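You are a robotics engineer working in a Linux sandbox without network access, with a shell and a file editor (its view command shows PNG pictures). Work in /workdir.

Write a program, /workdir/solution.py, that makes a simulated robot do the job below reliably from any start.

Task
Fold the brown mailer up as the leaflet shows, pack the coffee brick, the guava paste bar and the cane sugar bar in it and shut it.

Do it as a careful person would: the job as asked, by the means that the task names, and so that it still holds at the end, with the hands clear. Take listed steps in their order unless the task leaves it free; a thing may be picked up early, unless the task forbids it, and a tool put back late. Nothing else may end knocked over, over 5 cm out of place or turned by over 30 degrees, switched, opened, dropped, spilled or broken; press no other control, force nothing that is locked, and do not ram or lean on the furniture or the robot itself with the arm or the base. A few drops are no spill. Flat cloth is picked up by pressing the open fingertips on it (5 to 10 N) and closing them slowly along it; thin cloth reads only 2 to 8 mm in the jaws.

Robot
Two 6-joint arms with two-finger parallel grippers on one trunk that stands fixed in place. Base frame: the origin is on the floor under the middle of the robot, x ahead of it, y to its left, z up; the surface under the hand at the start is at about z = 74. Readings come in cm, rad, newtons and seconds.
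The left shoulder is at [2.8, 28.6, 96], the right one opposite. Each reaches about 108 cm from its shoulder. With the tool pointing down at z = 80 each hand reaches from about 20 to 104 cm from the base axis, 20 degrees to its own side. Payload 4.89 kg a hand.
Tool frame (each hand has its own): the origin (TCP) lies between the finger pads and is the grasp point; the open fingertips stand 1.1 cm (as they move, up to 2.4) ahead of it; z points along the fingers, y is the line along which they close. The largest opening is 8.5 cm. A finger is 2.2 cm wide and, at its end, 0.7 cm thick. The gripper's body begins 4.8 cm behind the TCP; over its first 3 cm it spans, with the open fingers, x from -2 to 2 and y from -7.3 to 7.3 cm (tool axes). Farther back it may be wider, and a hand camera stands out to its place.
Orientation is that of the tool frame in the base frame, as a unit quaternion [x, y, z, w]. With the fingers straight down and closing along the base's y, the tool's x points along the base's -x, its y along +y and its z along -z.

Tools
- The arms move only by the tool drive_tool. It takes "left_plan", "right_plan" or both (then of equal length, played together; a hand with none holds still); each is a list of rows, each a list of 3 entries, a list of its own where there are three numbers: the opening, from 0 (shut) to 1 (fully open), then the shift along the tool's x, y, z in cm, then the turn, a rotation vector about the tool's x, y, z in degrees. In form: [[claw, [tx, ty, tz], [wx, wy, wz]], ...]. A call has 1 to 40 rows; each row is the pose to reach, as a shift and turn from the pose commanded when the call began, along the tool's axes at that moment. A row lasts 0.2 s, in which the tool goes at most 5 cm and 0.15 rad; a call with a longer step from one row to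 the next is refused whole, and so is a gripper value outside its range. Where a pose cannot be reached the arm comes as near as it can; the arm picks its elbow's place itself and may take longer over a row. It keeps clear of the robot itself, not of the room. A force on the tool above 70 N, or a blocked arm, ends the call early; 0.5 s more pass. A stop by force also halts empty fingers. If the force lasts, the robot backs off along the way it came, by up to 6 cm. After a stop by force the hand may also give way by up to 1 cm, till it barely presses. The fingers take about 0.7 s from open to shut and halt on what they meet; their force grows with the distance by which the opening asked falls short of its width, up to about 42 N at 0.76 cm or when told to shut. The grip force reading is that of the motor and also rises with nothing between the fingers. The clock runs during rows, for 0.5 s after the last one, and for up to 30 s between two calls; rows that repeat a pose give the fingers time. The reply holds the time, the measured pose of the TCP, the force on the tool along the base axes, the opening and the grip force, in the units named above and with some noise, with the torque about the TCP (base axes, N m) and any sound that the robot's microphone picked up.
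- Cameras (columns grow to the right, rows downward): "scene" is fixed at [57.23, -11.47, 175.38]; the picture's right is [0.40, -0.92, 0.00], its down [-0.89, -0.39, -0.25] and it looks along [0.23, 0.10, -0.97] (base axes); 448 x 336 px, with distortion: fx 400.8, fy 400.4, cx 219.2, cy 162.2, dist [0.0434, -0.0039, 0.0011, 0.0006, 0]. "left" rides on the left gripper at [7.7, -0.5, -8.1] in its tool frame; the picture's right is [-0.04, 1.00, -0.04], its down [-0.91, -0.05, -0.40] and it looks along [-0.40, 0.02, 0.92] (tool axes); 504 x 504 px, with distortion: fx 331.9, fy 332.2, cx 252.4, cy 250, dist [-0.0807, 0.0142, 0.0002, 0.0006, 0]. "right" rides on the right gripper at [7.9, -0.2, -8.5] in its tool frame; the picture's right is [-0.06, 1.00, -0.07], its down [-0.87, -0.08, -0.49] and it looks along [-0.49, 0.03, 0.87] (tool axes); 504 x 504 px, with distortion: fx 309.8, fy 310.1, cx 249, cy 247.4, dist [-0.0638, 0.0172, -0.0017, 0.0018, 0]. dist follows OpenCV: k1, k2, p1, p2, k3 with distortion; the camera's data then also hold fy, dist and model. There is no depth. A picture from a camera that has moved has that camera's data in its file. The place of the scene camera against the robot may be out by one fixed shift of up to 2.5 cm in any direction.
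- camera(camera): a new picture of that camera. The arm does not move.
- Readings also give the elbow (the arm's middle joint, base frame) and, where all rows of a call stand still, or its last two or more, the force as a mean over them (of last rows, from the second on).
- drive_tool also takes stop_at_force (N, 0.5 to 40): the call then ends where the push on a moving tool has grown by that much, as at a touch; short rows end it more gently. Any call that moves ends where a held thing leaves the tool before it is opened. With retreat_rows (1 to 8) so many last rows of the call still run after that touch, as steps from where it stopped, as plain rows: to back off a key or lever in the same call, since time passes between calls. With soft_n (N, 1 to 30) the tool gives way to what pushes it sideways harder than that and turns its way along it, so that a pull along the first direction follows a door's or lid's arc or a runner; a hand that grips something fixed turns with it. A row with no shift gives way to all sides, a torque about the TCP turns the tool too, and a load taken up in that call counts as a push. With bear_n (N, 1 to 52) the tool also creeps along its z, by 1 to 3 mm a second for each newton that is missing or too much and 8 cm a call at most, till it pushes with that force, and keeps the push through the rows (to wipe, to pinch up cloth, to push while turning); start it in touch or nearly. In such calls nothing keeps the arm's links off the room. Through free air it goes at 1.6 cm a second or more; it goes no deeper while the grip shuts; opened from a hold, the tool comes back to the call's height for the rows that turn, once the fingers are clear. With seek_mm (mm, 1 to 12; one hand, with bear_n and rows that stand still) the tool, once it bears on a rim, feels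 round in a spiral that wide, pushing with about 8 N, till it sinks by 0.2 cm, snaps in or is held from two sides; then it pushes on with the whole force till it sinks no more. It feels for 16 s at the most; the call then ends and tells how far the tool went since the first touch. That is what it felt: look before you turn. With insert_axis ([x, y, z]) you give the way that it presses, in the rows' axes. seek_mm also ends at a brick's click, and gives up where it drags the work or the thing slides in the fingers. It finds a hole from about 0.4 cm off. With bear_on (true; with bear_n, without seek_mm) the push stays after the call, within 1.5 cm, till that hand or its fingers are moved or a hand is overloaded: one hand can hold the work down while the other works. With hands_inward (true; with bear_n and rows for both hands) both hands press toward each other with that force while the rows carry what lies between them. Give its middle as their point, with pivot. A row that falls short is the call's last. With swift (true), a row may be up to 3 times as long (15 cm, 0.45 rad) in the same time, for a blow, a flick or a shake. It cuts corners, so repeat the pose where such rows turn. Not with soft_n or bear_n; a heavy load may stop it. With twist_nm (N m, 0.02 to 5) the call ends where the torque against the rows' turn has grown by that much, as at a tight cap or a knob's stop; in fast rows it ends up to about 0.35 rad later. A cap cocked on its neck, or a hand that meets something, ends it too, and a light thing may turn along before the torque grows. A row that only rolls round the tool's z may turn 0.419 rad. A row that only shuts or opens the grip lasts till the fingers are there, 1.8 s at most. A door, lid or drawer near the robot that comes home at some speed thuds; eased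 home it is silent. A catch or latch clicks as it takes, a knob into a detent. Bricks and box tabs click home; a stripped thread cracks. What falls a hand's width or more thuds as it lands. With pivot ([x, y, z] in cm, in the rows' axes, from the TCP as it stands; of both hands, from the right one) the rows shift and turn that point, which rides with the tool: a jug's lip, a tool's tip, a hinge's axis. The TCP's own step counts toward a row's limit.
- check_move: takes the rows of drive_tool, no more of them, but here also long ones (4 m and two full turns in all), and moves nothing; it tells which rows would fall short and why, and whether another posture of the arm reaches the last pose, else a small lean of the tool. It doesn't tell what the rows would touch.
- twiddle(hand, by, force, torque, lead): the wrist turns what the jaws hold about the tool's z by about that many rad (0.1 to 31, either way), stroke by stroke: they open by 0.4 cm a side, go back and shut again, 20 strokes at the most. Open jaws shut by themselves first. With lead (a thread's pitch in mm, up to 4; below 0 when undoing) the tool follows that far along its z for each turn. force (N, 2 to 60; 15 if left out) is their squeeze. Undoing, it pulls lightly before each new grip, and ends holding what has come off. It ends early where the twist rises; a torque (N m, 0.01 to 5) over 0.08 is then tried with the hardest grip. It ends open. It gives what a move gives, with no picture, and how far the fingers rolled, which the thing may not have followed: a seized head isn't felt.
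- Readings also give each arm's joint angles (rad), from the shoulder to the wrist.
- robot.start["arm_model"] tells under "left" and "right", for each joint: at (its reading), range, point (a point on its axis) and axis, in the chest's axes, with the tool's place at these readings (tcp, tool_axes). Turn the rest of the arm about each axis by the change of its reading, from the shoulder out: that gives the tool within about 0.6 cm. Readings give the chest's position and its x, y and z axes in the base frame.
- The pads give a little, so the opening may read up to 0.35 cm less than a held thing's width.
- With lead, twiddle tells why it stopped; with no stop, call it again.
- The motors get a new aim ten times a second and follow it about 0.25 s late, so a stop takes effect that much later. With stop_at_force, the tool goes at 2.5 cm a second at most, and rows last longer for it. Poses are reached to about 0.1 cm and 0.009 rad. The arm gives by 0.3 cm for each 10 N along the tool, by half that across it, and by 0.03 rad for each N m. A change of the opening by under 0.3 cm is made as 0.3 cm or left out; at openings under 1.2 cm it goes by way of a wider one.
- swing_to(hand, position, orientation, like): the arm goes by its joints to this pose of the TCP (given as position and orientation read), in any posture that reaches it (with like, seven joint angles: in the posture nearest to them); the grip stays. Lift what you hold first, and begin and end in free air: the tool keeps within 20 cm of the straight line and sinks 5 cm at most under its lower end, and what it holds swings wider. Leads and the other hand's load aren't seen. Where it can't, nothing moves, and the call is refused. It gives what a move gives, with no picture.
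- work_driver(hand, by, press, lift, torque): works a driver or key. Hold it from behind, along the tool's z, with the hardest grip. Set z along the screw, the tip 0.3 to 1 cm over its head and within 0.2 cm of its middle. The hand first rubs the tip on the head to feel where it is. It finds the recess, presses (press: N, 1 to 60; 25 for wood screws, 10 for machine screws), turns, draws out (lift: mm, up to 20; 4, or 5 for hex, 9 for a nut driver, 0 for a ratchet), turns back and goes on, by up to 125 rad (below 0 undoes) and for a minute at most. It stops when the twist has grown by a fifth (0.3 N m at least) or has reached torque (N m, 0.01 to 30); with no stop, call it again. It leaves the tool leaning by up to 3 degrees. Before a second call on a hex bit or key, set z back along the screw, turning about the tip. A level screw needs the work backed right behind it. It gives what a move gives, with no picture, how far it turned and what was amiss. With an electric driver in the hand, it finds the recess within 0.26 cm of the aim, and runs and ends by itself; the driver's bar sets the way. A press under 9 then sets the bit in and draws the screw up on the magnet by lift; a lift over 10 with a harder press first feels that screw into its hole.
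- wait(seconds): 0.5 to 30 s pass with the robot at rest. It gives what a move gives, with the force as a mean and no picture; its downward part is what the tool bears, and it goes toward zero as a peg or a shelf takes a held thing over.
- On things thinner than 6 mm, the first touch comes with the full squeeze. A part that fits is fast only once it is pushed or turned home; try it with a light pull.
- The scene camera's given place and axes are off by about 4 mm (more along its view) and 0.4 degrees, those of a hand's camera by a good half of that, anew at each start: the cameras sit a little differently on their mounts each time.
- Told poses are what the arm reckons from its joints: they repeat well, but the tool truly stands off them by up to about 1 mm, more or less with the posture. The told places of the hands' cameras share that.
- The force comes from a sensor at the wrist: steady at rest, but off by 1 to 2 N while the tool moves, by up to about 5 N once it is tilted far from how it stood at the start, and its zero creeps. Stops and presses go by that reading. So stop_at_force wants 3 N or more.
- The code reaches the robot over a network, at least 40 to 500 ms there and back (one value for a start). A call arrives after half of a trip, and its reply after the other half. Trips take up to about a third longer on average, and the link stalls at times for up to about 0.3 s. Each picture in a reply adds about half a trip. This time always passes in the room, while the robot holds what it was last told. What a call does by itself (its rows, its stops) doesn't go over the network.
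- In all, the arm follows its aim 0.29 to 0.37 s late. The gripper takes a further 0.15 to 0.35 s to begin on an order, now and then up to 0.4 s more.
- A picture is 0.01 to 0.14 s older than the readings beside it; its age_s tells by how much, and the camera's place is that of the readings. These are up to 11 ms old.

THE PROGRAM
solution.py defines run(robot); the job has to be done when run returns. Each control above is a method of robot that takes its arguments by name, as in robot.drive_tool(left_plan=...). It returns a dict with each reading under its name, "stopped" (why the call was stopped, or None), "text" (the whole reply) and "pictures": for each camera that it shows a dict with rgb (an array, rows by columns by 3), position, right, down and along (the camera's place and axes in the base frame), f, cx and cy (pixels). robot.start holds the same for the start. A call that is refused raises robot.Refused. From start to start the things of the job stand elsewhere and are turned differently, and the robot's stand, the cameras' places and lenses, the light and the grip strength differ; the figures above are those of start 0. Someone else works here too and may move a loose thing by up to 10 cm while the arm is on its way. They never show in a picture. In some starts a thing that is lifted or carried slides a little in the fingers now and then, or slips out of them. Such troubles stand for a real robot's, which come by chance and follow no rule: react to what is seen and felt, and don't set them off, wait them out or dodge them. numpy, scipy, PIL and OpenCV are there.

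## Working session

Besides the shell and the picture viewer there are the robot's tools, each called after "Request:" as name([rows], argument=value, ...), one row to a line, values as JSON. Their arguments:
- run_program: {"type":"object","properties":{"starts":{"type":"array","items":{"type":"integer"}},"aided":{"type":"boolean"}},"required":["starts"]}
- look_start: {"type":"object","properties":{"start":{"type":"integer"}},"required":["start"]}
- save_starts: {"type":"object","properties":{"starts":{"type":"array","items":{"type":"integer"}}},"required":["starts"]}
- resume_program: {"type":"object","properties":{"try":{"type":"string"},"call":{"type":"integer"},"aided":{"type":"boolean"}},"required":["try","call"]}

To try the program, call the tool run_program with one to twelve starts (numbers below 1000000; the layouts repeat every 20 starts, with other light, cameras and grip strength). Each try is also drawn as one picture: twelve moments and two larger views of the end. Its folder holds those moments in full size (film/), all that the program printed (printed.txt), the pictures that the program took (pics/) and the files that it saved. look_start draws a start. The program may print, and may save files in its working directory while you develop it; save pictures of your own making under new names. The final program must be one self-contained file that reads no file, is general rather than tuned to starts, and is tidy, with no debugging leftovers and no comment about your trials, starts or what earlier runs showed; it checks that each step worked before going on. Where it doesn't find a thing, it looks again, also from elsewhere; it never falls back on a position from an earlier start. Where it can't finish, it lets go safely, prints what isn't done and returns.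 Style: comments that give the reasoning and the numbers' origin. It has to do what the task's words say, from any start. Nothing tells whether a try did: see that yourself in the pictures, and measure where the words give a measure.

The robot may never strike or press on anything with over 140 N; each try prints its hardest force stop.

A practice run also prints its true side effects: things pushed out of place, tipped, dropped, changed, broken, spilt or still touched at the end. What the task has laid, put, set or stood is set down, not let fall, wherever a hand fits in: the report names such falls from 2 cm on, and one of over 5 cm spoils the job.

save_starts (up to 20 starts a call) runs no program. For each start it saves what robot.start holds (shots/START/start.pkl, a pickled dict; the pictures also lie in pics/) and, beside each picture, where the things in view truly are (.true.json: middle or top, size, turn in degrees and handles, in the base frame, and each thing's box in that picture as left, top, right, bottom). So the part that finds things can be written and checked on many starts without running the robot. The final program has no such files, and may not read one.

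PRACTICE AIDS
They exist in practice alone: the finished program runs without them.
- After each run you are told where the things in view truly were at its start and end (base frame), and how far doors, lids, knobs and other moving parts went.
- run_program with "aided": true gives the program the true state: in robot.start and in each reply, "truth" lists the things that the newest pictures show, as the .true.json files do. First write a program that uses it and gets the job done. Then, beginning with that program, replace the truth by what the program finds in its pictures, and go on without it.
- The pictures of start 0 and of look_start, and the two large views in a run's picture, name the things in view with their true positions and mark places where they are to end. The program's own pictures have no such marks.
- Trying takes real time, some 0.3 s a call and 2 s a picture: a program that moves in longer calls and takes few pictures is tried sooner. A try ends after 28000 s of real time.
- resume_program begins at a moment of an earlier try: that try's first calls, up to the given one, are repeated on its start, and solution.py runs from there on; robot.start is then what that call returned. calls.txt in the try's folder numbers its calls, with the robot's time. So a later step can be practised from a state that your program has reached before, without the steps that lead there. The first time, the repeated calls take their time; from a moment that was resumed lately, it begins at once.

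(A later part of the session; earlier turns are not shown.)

Request:
run_program(starts=[100,103,104,106,109,111,113,119], aided=true)

```text
start 100: the program ran to its end; ended at 166 s after 73 calls; force stops 0; side effects: gift box on the floor; gift guava on the floor; picture: runs/039_start100/film.png
truly, at the start (base frame, cm): brown mailer middle [72.2, 4.4, 74.2], turned 93.0 degrees; coffee brick middle [97.2, -25.0, 75.1], turned 153.0 degrees; brown mailer inside top [71.8, 4.3, 74.3], turned 93.0 degrees; guava paste bar middle [61.5, 27.2, 74.9], turned 163.0 degrees; cane sugar bar middle [83.2, -28.2, 74.9], turned 148.0 degrees; brown mailer right lid wing middle [55.0, 14.1, 74.2], turned to 0.0 degrees (shut 90.0, open 0.0); brown mailer right back ear middle [63.4, 15.2, 74.2], turned to 0.0 degrees (shut 90.0, open 0.0); brown mailer lid middle [55.5, 3.5, 74.2], turned to -0.0 degrees (shut 90.0, open 0.0); brown mailer tuck flap middle [47.7, 3.1, 74.2], turned to -0.0 degrees (shut 90.0, open 0.0); brown mailer back wall middle [63.8, 3.9, 74.2], turned to -0.0 degrees (shut 90.0, open 0.0); brown mailer right outer wall middle [71.5, 16.9, 74.2], turned to -0.0 degrees (shut 90.0, open 0.0); brown mailer right wall top middle [71.3, 20.5, 74.2], turned to -0.0 degrees (shut 90.0, open 0.0); brown mailer right inner wall middle [71.2, 24.0, 74.2], turned to -0.0 degrees (shut 90.0, open 0.0); brown mailer left lid wing middle [56.1, -7.1, 74.2], turned to 0.0 degrees (shut 90.0, open 0.0); brown mailer right front ear middle [79.8, 16.0, 74.2], turned to -0.0 degrees (shut 90.0, open 0.0); brown mailer left back ear middle [64.5, -7.3, 74.2], turned to 0.0 degrees (shut 90.0, open 0.0)
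truly, at the end (base frame, cm): brown mailer middle [46.2, -0.4, 0.2], turned 102.0 degrees; coffee brick middle [97.2, -25.0, 75.1], turned 153.0 degrees; brown mailer inside top [46.6, -0.3, 0.1], turned 102.0 degrees; guava paste bar middle [33.1, 36.9, 0.9], turned 60.0 degrees; cane sugar bar middle [83.2, -28.2, 74.9], turned 148.0 degrees
truly, parts that move: brown mailer right lid wing turns from 90 (shut) to 0 (open) degrees: 0 at the start, 0 to 0.5 on the way, 0.4 at the end; brown mailer right back ear turns from 90 (shut) to 0 (open) degrees: 0 at the start, 0 to 0.1 on the way, 0.1 at the end; brown mailer lid turns from 90 (shut) to 0 (open) degrees: -0 at the start, -0.4 to -0 on the way, -0.4 at the end; brown mailer tuck flap turns from 90 (shut) to 0 (open) degrees: -0 at the start, -0 to -0 on the way, -0 at the end; brown mailer back wall turns from 90 (shut) to 0 (open) degrees: -0 at the start, -1.3 to -0 on the way, -1.3 at the end; brown mailer right outer wall turns from 90 (shut) to 0 (open) degrees: -0 at the start, -0 to -0 on the way, 0 at the end; brown mailer right wall top turns from 90 (shut) to 0 (open) degrees: -0 at the start, -0 to -0 on the way, -0 at the end; brown mailer right inner wall turns from 90 (shut) to 0 (open) degrees: -0 at the start, -0 to -0 on the way, 0 at the end
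FAIL raise_back the holding finger did not come down on flat card

start 103: the program ran to its end; ended at 190 s after 103 calls; force stops 0; side effects: none; picture: runs/039_start103/film.png
truly, at the start (base frame, cm): brown mailer middle [76.0, 3.3, 73.2], turned -107.0 degrees; coffee brick middle [67.0, 33.6, 74.1], turned -82.0 degrees; brown mailer inside top [76.4, 3.2, 73.3], turned -107.0 degrees; guava paste bar middle [74.9, -37.0, 73.8], turned -80.0 degrees; cane sugar bar middle [83.0, -29.4, 73.9], turned -29.0 degrees; brown mailer left front ear middle [71.3, 16.4, 73.2], turned to -0.0 degrees (shut 90.0, open 0.0); brown mailer front wall middle [67.9, 5.7, 73.2], turned to 0.0 degrees (shut 90.0, open 0.0); brown mailer right inner wall middle [70.4, -15.6, 73.2], turned to -0.0 degrees (shut 90.0, open 0.0); brown mailer left outer wall middle [79.6, 15.4, 73.2], turned to -0.0 degrees (shut 90.0, open 0.0); brown mailer left wall top middle [80.6, 18.8, 73.2], turned to -0.0 degrees (shut 90.0, open 0.0); brown mailer right wall top middle [71.4, -12.2, 73.2], turned to -0.0 degrees (shut 90.0, open 0.0); brown mailer left inner wall middle [81.6, 22.2, 73.2], turned to -0.0 degrees (shut 90.0, open 0.0); brown mailer right outer wall middle [72.4, -8.8, 73.2], turned to -0.0 degrees (shut 90.0, open 0.0); brown mailer right front ear middle [64.8, -5.1, 73.2], turned to -0.0 degrees (shut 90.0, open 0.0); brown mailer right back ear middle [80.7, -9.8, 73.2], turned to 0.0 degrees (shut 90.0, open 0.0); brown mailer left back ear middle [87.1, 11.7, 73.2], turned to 0.0 degrees (shut 90.0, open 0.0)
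truly, at the end (base frame, cm): brown mailer middle [83.4, 3.7, 73.2], turned -123.0 degrees; coffee brick middle [67.0, 33.6, 74.1], turned -82.0 degrees; brown mailer inside top [83.7, 3.5, 73.3], turned -123.0 degrees; cane sugar bar middle [83.0, -29.4, 73.9], turned -29.0 degrees; brown mailer front wall middle [77.1, 7.8, 75.4], turned to 43.0 degrees (shut 90.0, open 0.0); brown mailer left front ear middle [83.4, 17.2, 75.3], turned to 0.4 degrees (shut 90.0, open 0.0); brown mailer left outer wall middle [90.3, 14.3, 73.2], turned to 0.3 degrees (shut 90.0, open 0.0); brown mailer back wall middle [88.2, 0.6, 76.4], turned to 80.3 degrees (shut 90.0, open 0.0); brown mailer left back ear middle [94.8, 9.6, 76.2], turned to -15.0 degrees (shut 90.0, open 0.0); brown mailer right lid wing middle [83.4, -9.0, 84.5], turned to 0.5 degrees (shut 90.0, open 0.0); brown mailer left wall top middle [92.3, 17.3, 73.2], turned to 0.1 degrees (shut 90.0, open 0.0); brown mailer lid middle [89.3, -0.1, 84.5], turned to 1.0 degrees (shut 90.0, open 0.0); brown mailer left lid wing middle [95.3, 8.6, 84.5], turned to -6.9 degrees (shut 90.0, open 0.0); brown mailer right front ear middle [71.0, -1.6, 75.3], turned to 0.2 degrees (shut 90.0, open 0.0); brown mailer left inner wall middle [94.2, 20.2, 73.3], turned to 0.0 degrees (shut 90.0, open 0.0); brown mailer right inner wall middle [72.6, -12.8, 73.2], turned to 0.2 degrees (shut 90.0, open 0.0)
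truly, parts that move: brown mailer left front ear turns from 90 (shut) to 0 (open) degrees: -0 at the start, -0 to 0.5 on the way, 0.4 at the end; brown mailer front wall turns from 90 (shut) to 0 (open) degrees: 0 at the start, 0 to 91.1 on the way, 43 at the end; brown mailer right inner wall turns from 90 (shut) to 0 (open) degrees: -0 at the start, -0 to 0.2 on the way, 0.2 at the end; brown mailer left outer wall turns from 90 (shut) to 0 (open) degrees: -0 at the start, -1.1 to 2.7 on the way, 0.3 at the end; brown mailer left wall top turns from 90 (shut) to 0 (open) degrees: -0 at the start, -0 to 0.9 on the way, 0.1 at the end; brown mailer right wall top turns from 90 (shut) to 0 (open) degrees: -0 at the start, -0.1 to 0.3 on the way, 0.3 at the end; brown mailer left inner wall turns from 90 (shut) to 0 (open) degrees: -0 at the start, -0 to -0 on the way, 0 at the end; brown mailer right outer wall turns from 90 (shut) to 0 (open) degrees: -0 at the start, -0.7 to 2.7 on the way, 0 at the end
FAIL fold_ear right back the fingers did not get hold of the front wall

start 104: the program ran to its end; ended at 322 s after 164 calls; force stops 0; side effects: gift box front is still touched; picture: runs/039_start104/film.png
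truly, at the start (base frame, cm): brown mailer middle [54.1, -19.0, 73.9], turned -92.0 degrees; coffee brick middle [50.5, 23.8, 74.8], turned -108.0 degrees; brown mailer inside top [54.5, -19.0, 74.1], turned -92.0 degrees; guava paste bar middle [62.2, -39.2, 74.6], turned 117.0 degrees; cane sugar bar middle [49.9, -49.6, 74.6], turned -132.0 degrees; brown mailer left inner wall middle [54.8, 0.6, 73.9], turned to -0.0 degrees (shut 90.0, open 0.0); brown mailer left wall top middle [54.7, -2.9, 73.9], turned to -0.0 degrees (shut 90.0, open 0.0); brown mailer right inner wall middle [53.4, -38.7, 73.9], turned to -0.0 degrees (shut 90.0, open 0.0); brown mailer left outer wall middle [54.6, -6.4, 73.9], turned to -0.0 degrees (shut 90.0, open 0.0); brown mailer right wall top middle [53.5, -35.2, 73.9], turned to -0.0 degrees (shut 90.0, open 0.0); brown mailer left back ear middle [62.8, -8.1, 73.9], turned to 0.0 degrees (shut 90.0, open 0.0); brown mailer left front ear middle [46.3, -7.5, 73.9], turned to -0.0 degrees (shut 90.0, open 0.0); brown mailer right back ear middle [62.0, -30.6, 73.9], turned to 0.0 degrees (shut 90.0, open 0.0); brown mailer right outer wall middle [53.7, -31.6, 73.9], turned to -0.0 degrees (shut 90.0, open 0.0); brown mailer right lid wing middle [70.3, -30.2, 73.9], turned to 0.0 degrees (shut 90.0, open 0.0); brown mailer left lid wing middle [71.1, -9.1, 73.9], turned to 0.0 degrees (shut 90.0, open 0.0)
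truly, at the end (base frame, cm): brown mailer middle [54.0, -18.1, 73.9], turned -94.0 degrees; coffee brick middle [50.5, 23.8, 74.8], turned -108.0 degrees; brown mailer inside top [54.4, -18.2, 74.1], turned -94.0 degrees; guava paste bar middle [62.6, -39.3, 74.6], turned 113.0 degrees; cane sugar bar middle [49.9, -49.6, 74.6], turned -132.0 degrees; brown mailer front wall middle [48.9, -17.7, 77.2], turned to 89.9 degrees (shut 90.0, open 0.0); brown mailer right front ear middle [50.5, -27.0, 77.0], turned to 87.0 degrees (shut 90.0, open 0.0); brown mailer right back ear middle [56.9, -27.6, 77.4], turned to 85.2 degrees (shut 90.0, open 0.0); brown mailer right outer wall middle [53.1, -30.7, 74.0], turned to 0.7 degrees (shut 90.0, open 0.0); brown mailer back wall middle [59.9, -18.6, 77.1], turned to 77.8 degrees (shut 90.0, open 0.0); brown mailer left front ear middle [51.8, -9.0, 77.0], turned to 90.0 degrees (shut 90.0, open 0.0); brown mailer lid middle [61.5, -18.7, 85.2], turned to 0.9 degrees (shut 90.0, open 0.0); brown mailer left wall top middle [55.1, -4.8, 79.4], turned to 34.0 degrees (shut 90.0, open 0.0); brown mailer right lid wing middle [60.6, -29.3, 85.2], turned to 1.4 degrees (shut 90.0, open 0.0); brown mailer left inner wall middle [54.8, -7.6, 81.1], turned to 69.1 degrees (shut 90.0, open 0.0); brown mailer left back ear middle [58.3, -9.2, 77.4], turned to 83.4 degrees (shut 90.0, open 0.0)
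truly, parts that move: brown mailer left inner wall turns from 90 (shut) to 0 (open) degrees: -0 at the start, -0 to 121.9 on the way, 69.1 at the end; brown mailer left wall top turns from 90 (shut) to 0 (open) degrees: -0 at the start, -0.6 to 61.3 on the way, 34 at the end; brown mailer right inner wall turns from 90 (shut) to 0 (open) degrees: -0 at the start, -0 to 0.5 on the way, 0.4 at the end; brown mailer left outer wall turns from 90 (shut) to 0 (open) degrees: -0 at the start, -0 to 90.4 on the way, 51.6 at the end; brown mailer right wall top turns from 90 (shut) to 0 (open) degrees: -0 at the start, -0.4 to -0 on the way, -0.4 at the end; brown mailer left back ear turns from 90 (shut) to 0 (open) degrees: 0 at the start, -19.5 to 159.9 on the way, 83.4 at the end; brown mailer left front ear turns from 90 (shut) to 0 (open) degrees: -0 at the start, -66.7 to 167.8 on the way, 90 at the end; brown mailer right back ear turns from 90 (shut) to 0 (open) degrees: 0 at the start, -19.5 to 163.2 on the way, 85.2 at the end
FAIL fold_side left the tab did not click into its slot

start 106: the program ran to its end; ended at 46 s after 34 calls; force stops 0; side effects: gift box is still touched; picture: runs/039_start106/film.png
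truly, at the start (base frame, cm): brown mailer middle [61.7, -0.2, 73.5], turned -78.0 degrees; coffee brick middle [64.4, 25.0, 74.3], turned -16.0 degrees; brown mailer inside top [62.1, -0.1, 73.6], turned -78.0 degrees; guava paste bar middle [59.0, -25.7, 74.2], turned 158.0 degrees; cane sugar bar middle [73.2, -22.0, 74.2], turned 93.0 degrees; brown mailer left inner wall middle [57.5, 19.0, 73.5], turned to -0.0 degrees (shut 90.0, open 0.0); brown mailer left wall top middle [58.2, 15.6, 73.5], turned to -0.0 degrees (shut 90.0, open 0.0); brown mailer left outer wall middle [59.0, 12.1, 73.5], turned to -0.0 degrees (shut 90.0, open 0.0); brown mailer left front ear middle [51.2, 9.0, 73.5], turned to -0.0 degrees (shut 90.0, open 0.0); brown mailer left back ear middle [67.3, 12.6, 73.5], turned to 0.0 degrees (shut 90.0, open 0.0); brown mailer right inner wall middle [65.9, -19.4, 73.5], turned to -0.0 degrees (shut 90.0, open 0.0); brown mailer left lid wing middle [75.6, 13.7, 73.5], turned to 0.0 degrees (shut 90.0, open 0.0); brown mailer right wall top middle [65.2, -16.0, 73.5], turned to -0.0 degrees (shut 90.0, open 0.0); brown mailer front wall middle [53.5, -2.0, 73.5], turned to 0.0 degrees (shut 90.0, open 0.0); brown mailer back wall middle [69.9, 1.6, 73.5], turned to -0.0 degrees (shut 90.0, open 0.0); brown mailer right outer wall middle [64.4, -12.5, 73.5], turned to -0.0 degrees (shut 90.0, open 0.0)
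truly, at the end (base frame, cm): brown mailer middle [62.1, -0.1, 73.5], turned -78.0 degrees; coffee brick middle [64.4, 25.0, 74.3], turned -16.0 degrees; brown mailer inside top [62.5, 0.0, 73.6], turned -78.0 degrees; guava paste bar middle [59.0, -25.7, 74.2], turned 158.0 degrees; cane sugar bar middle [73.5, -22.0, 74.2], turned 91.0 degrees; brown mailer back wall middle [70.3, 1.7, 73.5], turned to 0.0 degrees (shut 90.0, open 0.0); brown mailer front wall middle [54.0, -1.9, 74.4], turned to 15.9 degrees (shut 90.0, open 0.0); brown mailer left outer wall middle [59.4, 12.2, 73.5], turned to 0.1 degrees (shut 90.0, open 0.0); brown mailer left back ear middle [67.7, 12.7, 73.5], turned to 0.1 degrees (shut 90.0, open 0.0); brown mailer left front ear middle [51.7, 9.1, 74.3], turned to 0.0 degrees (shut 90.0, open 0.0); brown mailer right front ear middle [56.6, -12.9, 74.3], turned to 0.0 degrees (shut 90.0, open 0.0); brown mailer right outer wall middle [64.8, -12.4, 73.5], turned to 0.0 degrees (shut 90.0, open 0.0); brown mailer left wall top middle [58.6, 15.7, 73.5], turned to 0.0 degrees (shut 90.0, open 0.0); brown mailer right back ear middle [72.6, -9.3, 73.5], turned to 0.0 degrees (shut 90.0, open 0.0); brown mailer lid middle [78.3, 3.5, 73.5], turned to -0.0 degrees (shut 90.0, open 0.0); brown mailer left lid wing middle [76.0, 13.8, 73.5], turned to 0.0 degrees (shut 90.0, open 0.0)
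truly, parts that move: brown mailer left inner wall turns from 90 (shut) to 0 (open) degrees: -0 at the start, -0 to -0 on the way, -0 at the end; brown mailer left wall top turns from 90 (shut) to 0 (open) degrees: -0 at the start, -0 to -0 on the way, 0 at the end; brown mailer left outer wall turns from 90 (shut) to 0 (open) degrees: -0 at the start, -0 to 0.1 on the way, 0.1 at the end; brown mailer left front ear turns from 90 (shut) to 0 (open) degrees: -0 at the start, -0 to -0 on the way, 0 at the end; brown mailer left back ear turns from 90 (shut) to 0 (open) degrees: 0 at the start, 0 to 0.1 on the way, 0.1 at the end; brown mailer right inner wall turns from 90 (shut) to 0 (open) degrees: -0 at the start, -0 to -0 on the way, -0 at the end; brown mailer left lid wing turns from 90 (shut) to 0 (open) degrees: 0 at the start, 0 to 0 on the way, 0 at the end; brown mailer right wall top turns from 90 (shut) to 0 (open) degrees: -0 at the start, -0 to -0 on the way, -0 at the end
FAIL crease_front the front wall did not come up

start 109: the program ran to its end; ended at 254 s after 108 calls; force stops 0; side effects: gift box on the floor; picture: runs/039_start109/film.png
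truly, at the start (base frame, cm): brown mailer middle [81.4, 0.7, 74.4], turned 93.0 degrees; coffee brick middle [69.6, 25.2, 75.3], turned 1.0 degrees; brown mailer inside top [81.0, 0.7, 74.6], turned 93.0 degrees; guava paste bar middle [58.0, -24.5, 75.1], turned -131.0 degrees; cane sugar bar middle [72.5, -31.5, 75.1], turned -17.0 degrees; brown mailer right lid wing middle [64.3, 10.4, 74.4], turned to 0.0 degrees (shut 90.0, open 0.0); brown mailer right back ear middle [72.6, 11.5, 74.4], turned to 0.0 degrees (shut 90.0, open 0.0); brown mailer right inner wall middle [80.4, 20.3, 74.4], turned to -0.0 degrees (shut 90.0, open 0.0); brown mailer right wall top middle [80.6, 16.8, 74.4], turned to -0.0 degrees (shut 90.0, open 0.0); brown mailer right outer wall middle [80.8, 13.3, 74.4], turned to -0.0 degrees (shut 90.0, open 0.0); brown mailer left lid wing middle [65.4, -10.7, 74.4], turned to 0.0 degrees (shut 90.0, open 0.0); brown mailer lid middle [64.8, -0.2, 74.4], turned to -0.0 degrees (shut 90.0, open 0.0); brown mailer back wall middle [73.0, 0.2, 74.4], turned to -0.0 degrees (shut 90.0, open 0.0); brown mailer tuck flap middle [57.0, -0.6, 74.4], turned to -0.0 degrees (shut 90.0, open 0.0); brown mailer right front ear middle [89.1, 12.4, 74.4], turned to -0.0 degrees (shut 90.0, open 0.0); brown mailer left back ear middle [73.8, -11.0, 74.4], turned to 0.0 degrees (shut 90.0, open 0.0)
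truly, at the end (base frame, cm): brown mailer middle [30.0, -26.3, 0.4], turned 87.0 degrees; coffee brick middle [62.7, 27.3, 75.3], turned -46.0 degrees; brown mailer inside top [30.4, -26.3, 0.3], turned 87.0 degrees; guava paste bar middle [51.7, -26.2, 75.1], turned -88.0 degrees; cane sugar bar middle [72.5, -31.5, 75.1], turned -17.0 degrees
truly, parts that move: brown mailer right lid wing turns from 90 (shut) to 0 (open) degrees: 0 at the start, 0 to 1.2 on the way, 1.2 at the end; brown mailer right back ear turns from 90 (shut) to 0 (open) degrees: 0 at the start, 0 to 0 on the way, 0 at the end; brown mailer right inner wall turns from 90 (shut) to 0 (open) degrees: -0 at the start, -0 to -0 on the way, -0 at the end; brown mailer right wall top turns from 90 (shut) to 0 (open) degrees: -0 at the start, -0 to -0 on the way, 0 at the end; brown mailer right outer wall turns from 90 (shut) to 0 (open) degrees: -0 at the start, -0 to -0 on the way, 0 at the end; brown mailer left lid wing turns from 90 (shut) to 0 (open) degrees: 0 at the start, 0 to 0.1 on the way, 0.1 at the end; brown mailer lid turns from 90 (shut) to 0 (open) degrees: -0 at the start, -0.4 to -0 on the way, -0.4 at the end; brown mailer back wall turns from 90 (shut) to 0 (open) degrees: -0 at the start, -0.1 to 0.1 on the way, -0.1 at the end
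FAIL raise_back there was no room for a finger under the lid

start 111: the program ran to its end; ended at 353 s after 162 calls; force stops 0; side effects: gift box front is still touched; picture: runs/039_start111/film.png
truly, at the start (base frame, cm): brown mailer middle [61.2, 0.7, 73.6], turned -112.0 degrees; coffee brick middle [45.6, -24.4, 74.5], turned 71.0 degrees; brown mailer inside top [61.5, 0.6, 73.8], turned -112.0 degrees; guava paste bar middle [77.0, -30.1, 74.4], turned -72.0 degrees; cane sugar bar middle [59.8, 21.3, 74.4], turned -35.0 degrees; brown mailer left inner wall middle [68.6, 18.9, 73.6], turned to -0.0 degrees (shut 90.0, open 0.0); brown mailer left wall top middle [67.3, 15.7, 73.6], turned to -0.0 degrees (shut 90.0, open 0.0); brown mailer left outer wall middle [65.9, 12.4, 73.6], turned to -0.0 degrees (shut 90.0, open 0.0); brown mailer left front ear middle [57.8, 14.2, 73.6], turned to -0.0 degrees (shut 90.0, open 0.0); brown mailer left back ear middle [73.0, 8.0, 73.6], turned to 0.0 degrees (shut 90.0, open 0.0); brown mailer left lid wing middle [80.5, 4.2, 73.6], turned to 0.0 degrees (shut 90.0, open 0.0); brown mailer right inner wall middle [53.7, -17.5, 73.6], turned to -0.0 degrees (shut 90.0, open 0.0); brown mailer front wall middle [53.4, 3.9, 73.6], turned to 0.0 degrees (shut 90.0, open 0.0); brown mailer back wall middle [69.0, -2.5, 73.6], turned to -0.0 degrees (shut 90.0, open 0.0); brown mailer right wall top middle [55.1, -14.3, 73.6], turned to -0.0 degrees (shut 90.0, open 0.0); brown mailer right back ear middle [64.6, -12.8, 73.6], turned to 0.0 degrees (shut 90.0, open 0.0)
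truly, at the end (base frame, cm): brown mailer middle [61.6, 1.2, 73.6], turned -114.0 degrees; coffee brick middle [45.6, -24.4, 74.5], turned 71.0 degrees; brown mailer inside top [61.9, 1.0, 73.8], turned -114.0 degrees; guava paste bar middle [77.0, -30.1, 74.4], turned -72.0 degrees; cane sugar bar middle [59.8, 21.3, 74.4], turned -35.0 degrees; brown mailer front wall middle [56.9, 3.3, 76.9], turned to 90.0 degrees (shut 90.0, open 0.0); brown mailer right front ear middle [55.3, -6.0, 76.7], turned to 88.2 degrees (shut 90.0, open 0.0); brown mailer right back ear middle [60.9, -8.6, 77.0], turned to 83.3 degrees (shut 90.0, open 0.0); brown mailer right outer wall middle [56.5, -10.4, 73.7], turned to 0.5 degrees (shut 90.0, open 0.0); brown mailer back wall middle [66.7, -1.1, 76.9], turned to 82.3 degrees (shut 90.0, open 0.0); brown mailer left front ear middle [62.6, 10.7, 76.7], turned to 86.7 degrees (shut 90.0, open 0.0); brown mailer lid middle [67.6, -1.5, 85.0], turned to 0.7 degrees (shut 90.0, open 0.0); brown mailer right lid wing middle [63.3, -11.2, 85.0], turned to 1.0 degrees (shut 90.0, open 0.0); brown mailer left inner wall middle [65.8, 10.7, 80.6], turned to 62.9 degrees (shut 90.0, open 0.0); brown mailer left back ear middle [68.3, 8.2, 77.0], turned to 85.5 degrees (shut 90.0, open 0.0); brown mailer left outer wall middle [66.1, 11.6, 76.2], turned to 51.5 degrees (shut 90.0, open 0.0)
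truly, parts that move: brown mailer left inner wall turns from 90 (shut) to 0 (open) degrees: -0 at the start, -0 to 111.2 on the way, 62.9 at the end; brown mailer left wall top turns from 90 (shut) to 0 (open) degrees: -0 at the start, -0.5 to 80.9 on the way, 43.1 at the end; brown mailer left outer wall turns from 90 (shut) to 0 (open) degrees: -0 at the start, -0 to 90.4 on the way, 51.5 at the end; brown mailer left front ear turns from 90 (shut) to 0 (open) degrees: -0 at the start, -76.4 to 164.6 on the way, 86.7 at the end; brown mailer left back ear turns from 90 (shut) to 0 (open) degrees: 0 at the start, -31.7 to 163.3 on the way, 85.5 at the end; brown mailer left lid wing turns from 90 (shut) to 0 (open) degrees: 0 at the start, -0.9 to 0.1 on the way, 0.1 at the end; brown mailer right inner wall turns from 90 (shut) to 0 (open) degrees: -0 at the start, -0 to 0.4 on the way, 0.3 at the end; brown mailer front wall turns from 90 (shut) to 0 (open) degrees: 0 at the start, 0 to 162.5 on the way, 90 at the end
FAIL fold_side left the tab did not click into its slot

start 113: the program ran to its end; ended at 79 s after 48 calls; force stops 0; side effects: gift box front is still touched; picture: runs/039_start113/film.png
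truly, at the start (base frame, cm): brown mailer middle [69.3, -15.3, 75.0], turned -135.0 degrees; coffee brick middle [67.4, 29.0, 75.8], turned 5.0 degrees; brown mailer inside top [69.6, -15.6, 75.2], turned -135.0 degrees; guava paste bar middle [65.6, -46.4, 75.7], turned 117.0 degrees; cane sugar bar middle [58.0, -38.6, 75.7], turned -169.0 degrees; brown mailer right inner wall middle [55.4, -29.2, 75.0], turned to -0.0 degrees (shut 90.0, open 0.0); brown mailer right wall top middle [57.9, -26.8, 75.0], turned to -0.0 degrees (shut 90.0, open 0.0); brown mailer right outer wall middle [60.4, -24.2, 75.0], turned to -0.0 degrees (shut 90.0, open 0.0); brown mailer right front ear middle [55.5, -17.5, 75.0], turned to -0.0 degrees (shut 90.0, open 0.0); brown mailer right back ear middle [67.2, -29.1, 75.0], turned to 0.0 degrees (shut 90.0, open 0.0); brown mailer left front ear middle [71.4, -1.5, 75.0], turned to -0.0 degrees (shut 90.0, open 0.0); brown mailer right lid wing middle [73.6, -34.5, 75.0], turned to 0.0 degrees (shut 90.0, open 0.0); brown mailer front wall middle [63.4, -9.4, 75.0], turned to 0.0 degrees (shut 90.0, open 0.0); brown mailer back wall middle [75.3, -21.2, 75.0], turned to -0.0 degrees (shut 90.0, open 0.0); brown mailer left outer wall middle [78.2, -6.4, 75.0], turned to -0.0 degrees (shut 90.0, open 0.0); brown mailer left wall top middle [80.7, -3.8, 75.0], turned to -0.0 degrees (shut 90.0, open 0.0)
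truly, at the end (base frame, cm): brown mailer middle [69.5, -15.4, 75.2], turned -135.0 degrees; coffee brick middle [67.4, 29.0, 75.8], turned 5.0 degrees; brown mailer inside top [69.8, -15.6, 75.3], turned -135.0 degrees; guava paste bar middle [65.6, -46.4, 75.7], turned 117.0 degrees; cane sugar bar middle [58.0, -38.6, 75.7], turned -169.0 degrees; brown mailer front wall middle [65.9, -11.7, 78.6], turned to 87.8 degrees (shut 90.0, open 0.0); brown mailer left front ear middle [73.9, -3.8, 78.5], turned to 0.7 degrees (shut 90.0, open 0.0); brown mailer left outer wall middle [78.4, -6.5, 75.2], turned to 0.8 degrees (shut 90.0, open 0.0); brown mailer left wall top middle [81.0, -3.9, 75.3], turned to -0.0 degrees (shut 90.0, open 0.0); brown mailer right inner wall middle [55.6, -29.3, 75.3], turned to -0.0 degrees (shut 90.0, open 0.0); brown mailer back wall middle [75.5, -21.3, 75.2], turned to 4.8 degrees (shut 90.0, open 0.0); brown mailer right wall top middle [58.1, -26.8, 75.3], turned to 0.0 degrees (shut 90.0, open 0.0); brown mailer right front ear middle [57.9, -19.7, 78.5], turned to 0.8 degrees (shut 90.0, open 0.0); brown mailer left back ear middle [83.3, -13.2, 75.2], turned to -0.0 degrees (shut 90.0, open 0.0); brown mailer right outer wall middle [60.6, -24.3, 75.2], turned to 0.8 degrees (shut 90.0, open 0.0); brown mailer right back ear middle [67.4, -29.2, 75.2], turned to 0.1 degrees (shut 90.0, open 0.0)
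truly, parts that move: brown mailer right inner wall turns from 90 (shut) to 0 (open) degrees: -0 at the start, -0 to -0 on the way, -0 at the end; brown mailer right wall top turns from 90 (shut) to 0 (open) degrees: -0 at the start, -0 to -0 on the way, 0 at the end; brown mailer right outer wall turns from 90 (shut) to 0 (open) degrees: -0 at the start, -0 to 2.4 on the way, 0.8 at the end; brown mailer right front ear turns from 90 (shut) to 0 (open) degrees: -0 at the start, -0 to 0.8 on the way, 0.8 at the end; brown mailer right back ear turns from 90 (shut) to 0 (open) degrees: 0 at the start, 0 to 0.1 on the way, 0.1 at the end; brown mailer left front ear turns from 90 (shut) to 0 (open) degrees: -0 at the start, -0 to 0.7 on the way, 0.7 at the end; brown mailer right lid wing turns from 90 (shut) to 0 (open) degrees: 0 at the start, 0 to 0.2 on the way, 0.2 at the end; brown mailer front wall turns from 90 (shut) to 0 (open) degrees: 0 at the start, 0 to 87.8 on the way, 87.8 at the end
FAIL crease_back the lid did not come off the table

start 119: the program ran to its end; ended at 90 s after 53 calls; force stops 0; side effects: gift box front is still touched; picture: runs/039_start119/film.png
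truly, at the start (base frame, cm): brown mailer middle [75.8, 18.9, 74.9], turned -96.0 degrees; coffee brick middle [88.6, -4.7, 75.8], turned 141.0 degrees; brown mailer inside top [76.2, 18.9, 75.1], turned -96.0 degrees; guava paste bar middle [62.2, 34.1, 75.6], turned -173.0 degrees; cane sugar bar middle [97.8, -8.7, 75.7], turned -23.0 degrees; brown mailer left front ear middle [68.7, 31.0, 74.9], turned to -0.0 degrees (shut 90.0, open 0.0); brown mailer left inner wall middle [77.8, 38.5, 74.9], turned to -0.0 degrees (shut 90.0, open 0.0); brown mailer left wall top middle [77.4, 35.0, 74.9], turned to -0.0 degrees (shut 90.0, open 0.0); brown mailer left outer wall middle [77.1, 31.5, 74.9], turned to -0.0 degrees (shut 90.0, open 0.0); brown mailer right inner wall middle [73.8, -0.6, 74.9], turned to -0.0 degrees (shut 90.0, open 0.0); brown mailer right wall top middle [74.2, 2.8, 74.9], turned to -0.0 degrees (shut 90.0, open 0.0); brown mailer front wall middle [67.5, 19.8, 74.9], turned to 0.0 degrees (shut 90.0, open 0.0); brown mailer right front ear middle [66.4, 8.6, 74.9], turned to -0.0 degrees (shut 90.0, open 0.0); brown mailer right outer wall middle [74.5, 6.4, 74.9], turned to -0.0 degrees (shut 90.0, open 0.0); brown mailer left back ear middle [85.1, 29.3, 74.9], turned to 0.0 degrees (shut 90.0, open 0.0); brown mailer right back ear middle [82.9, 6.9, 74.9], turned to 0.0 degrees (shut 90.0, open 0.0)
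truly, at the end (base frame, cm): brown mailer middle [78.0, 19.1, 75.2], turned -95.0 degrees; coffee brick middle [88.6, -4.7, 75.8], turned 141.0 degrees; brown mailer inside top [78.4, 19.0, 75.3], turned -95.0 degrees; guava paste bar middle [62.2, 34.1, 75.6], turned -173.0 degrees; cane sugar bar middle [97.8, -8.7, 75.7], turned -23.0 degrees; brown mailer front wall middle [72.9, 19.5, 78.7], turned to 86.4 degrees (shut 90.0, open 0.0); brown mailer left front ear middle [73.9, 30.7, 78.6], turned to 0.2 degrees (shut 90.0, open 0.0); brown mailer left outer wall middle [79.2, 31.6, 75.3], turned to 0.8 degrees (shut 90.0, open 0.0); brown mailer right inner wall middle [76.2, -0.5, 75.4], turned to 0.0 degrees (shut 90.0, open 0.0); brown mailer left wall top middle [79.5, 35.2, 75.3], turned to 0.0 degrees (shut 90.0, open 0.0); brown mailer right wall top middle [76.6, 2.9, 75.3], turned to -0.0 degrees (shut 90.0, open 0.0); brown mailer back wall middle [86.4, 18.3, 75.1], turned to 6.1 degrees (shut 90.0, open 0.0); brown mailer right front ear middle [71.9, 8.3, 78.6], turned to 1.1 degrees (shut 90.0, open 0.0); brown mailer left back ear middle [87.2, 29.5, 75.1], turned to 0.0 degrees (shut 90.0, open 0.0); brown mailer right outer wall middle [76.9, 6.5, 75.3], turned to 0.8 degrees (shut 90.0, open 0.0); brown mailer right back ear middle [85.2, 7.1, 75.1], turned to 0.3 degrees (shut 90.0, open 0.0)
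truly, parts that move: brown mailer left front ear turns from 90 (shut) to 0 (open) degrees: -0 at the start, -0 to 0.3 on the way, 0.2 at the end; brown mailer left inner wall turns from 90 (shut) to 0 (open) degrees: -0 at the start, -0 to -0 on the way, -0 at the end; brown mailer left wall top turns from 90 (shut) to 0 (open) degrees: -0 at the start, -0 to -0 on the way, 0 at the end; brown mailer left outer wall turns from 90 (shut) to 0 (open) degrees: -0 at the start, -0 to 2.9 on the way, 0.8 at the end; brown mailer right inner wall turns from 90 (shut) to 0 (open) degrees: -0 at the start, -0 to -0 on the way, 0 at the end; brown mailer right wall top turns from 90 (shut) to 0 (open) degrees: -0 at the start, -0 to -0 on the way, -0 at the end; brown mailer front wall turns from 90 (shut) to 0 (open) degrees: 0 at the start, 0 to 86.4 on the way, 86.4 at the end; brown mailer right front ear turns from 90 (shut) to 0 (open) degrees: -0 at the start, -0 to 1.2 on the way, 1.1 at the end
FAIL crease_back the lid did not come off the table
```

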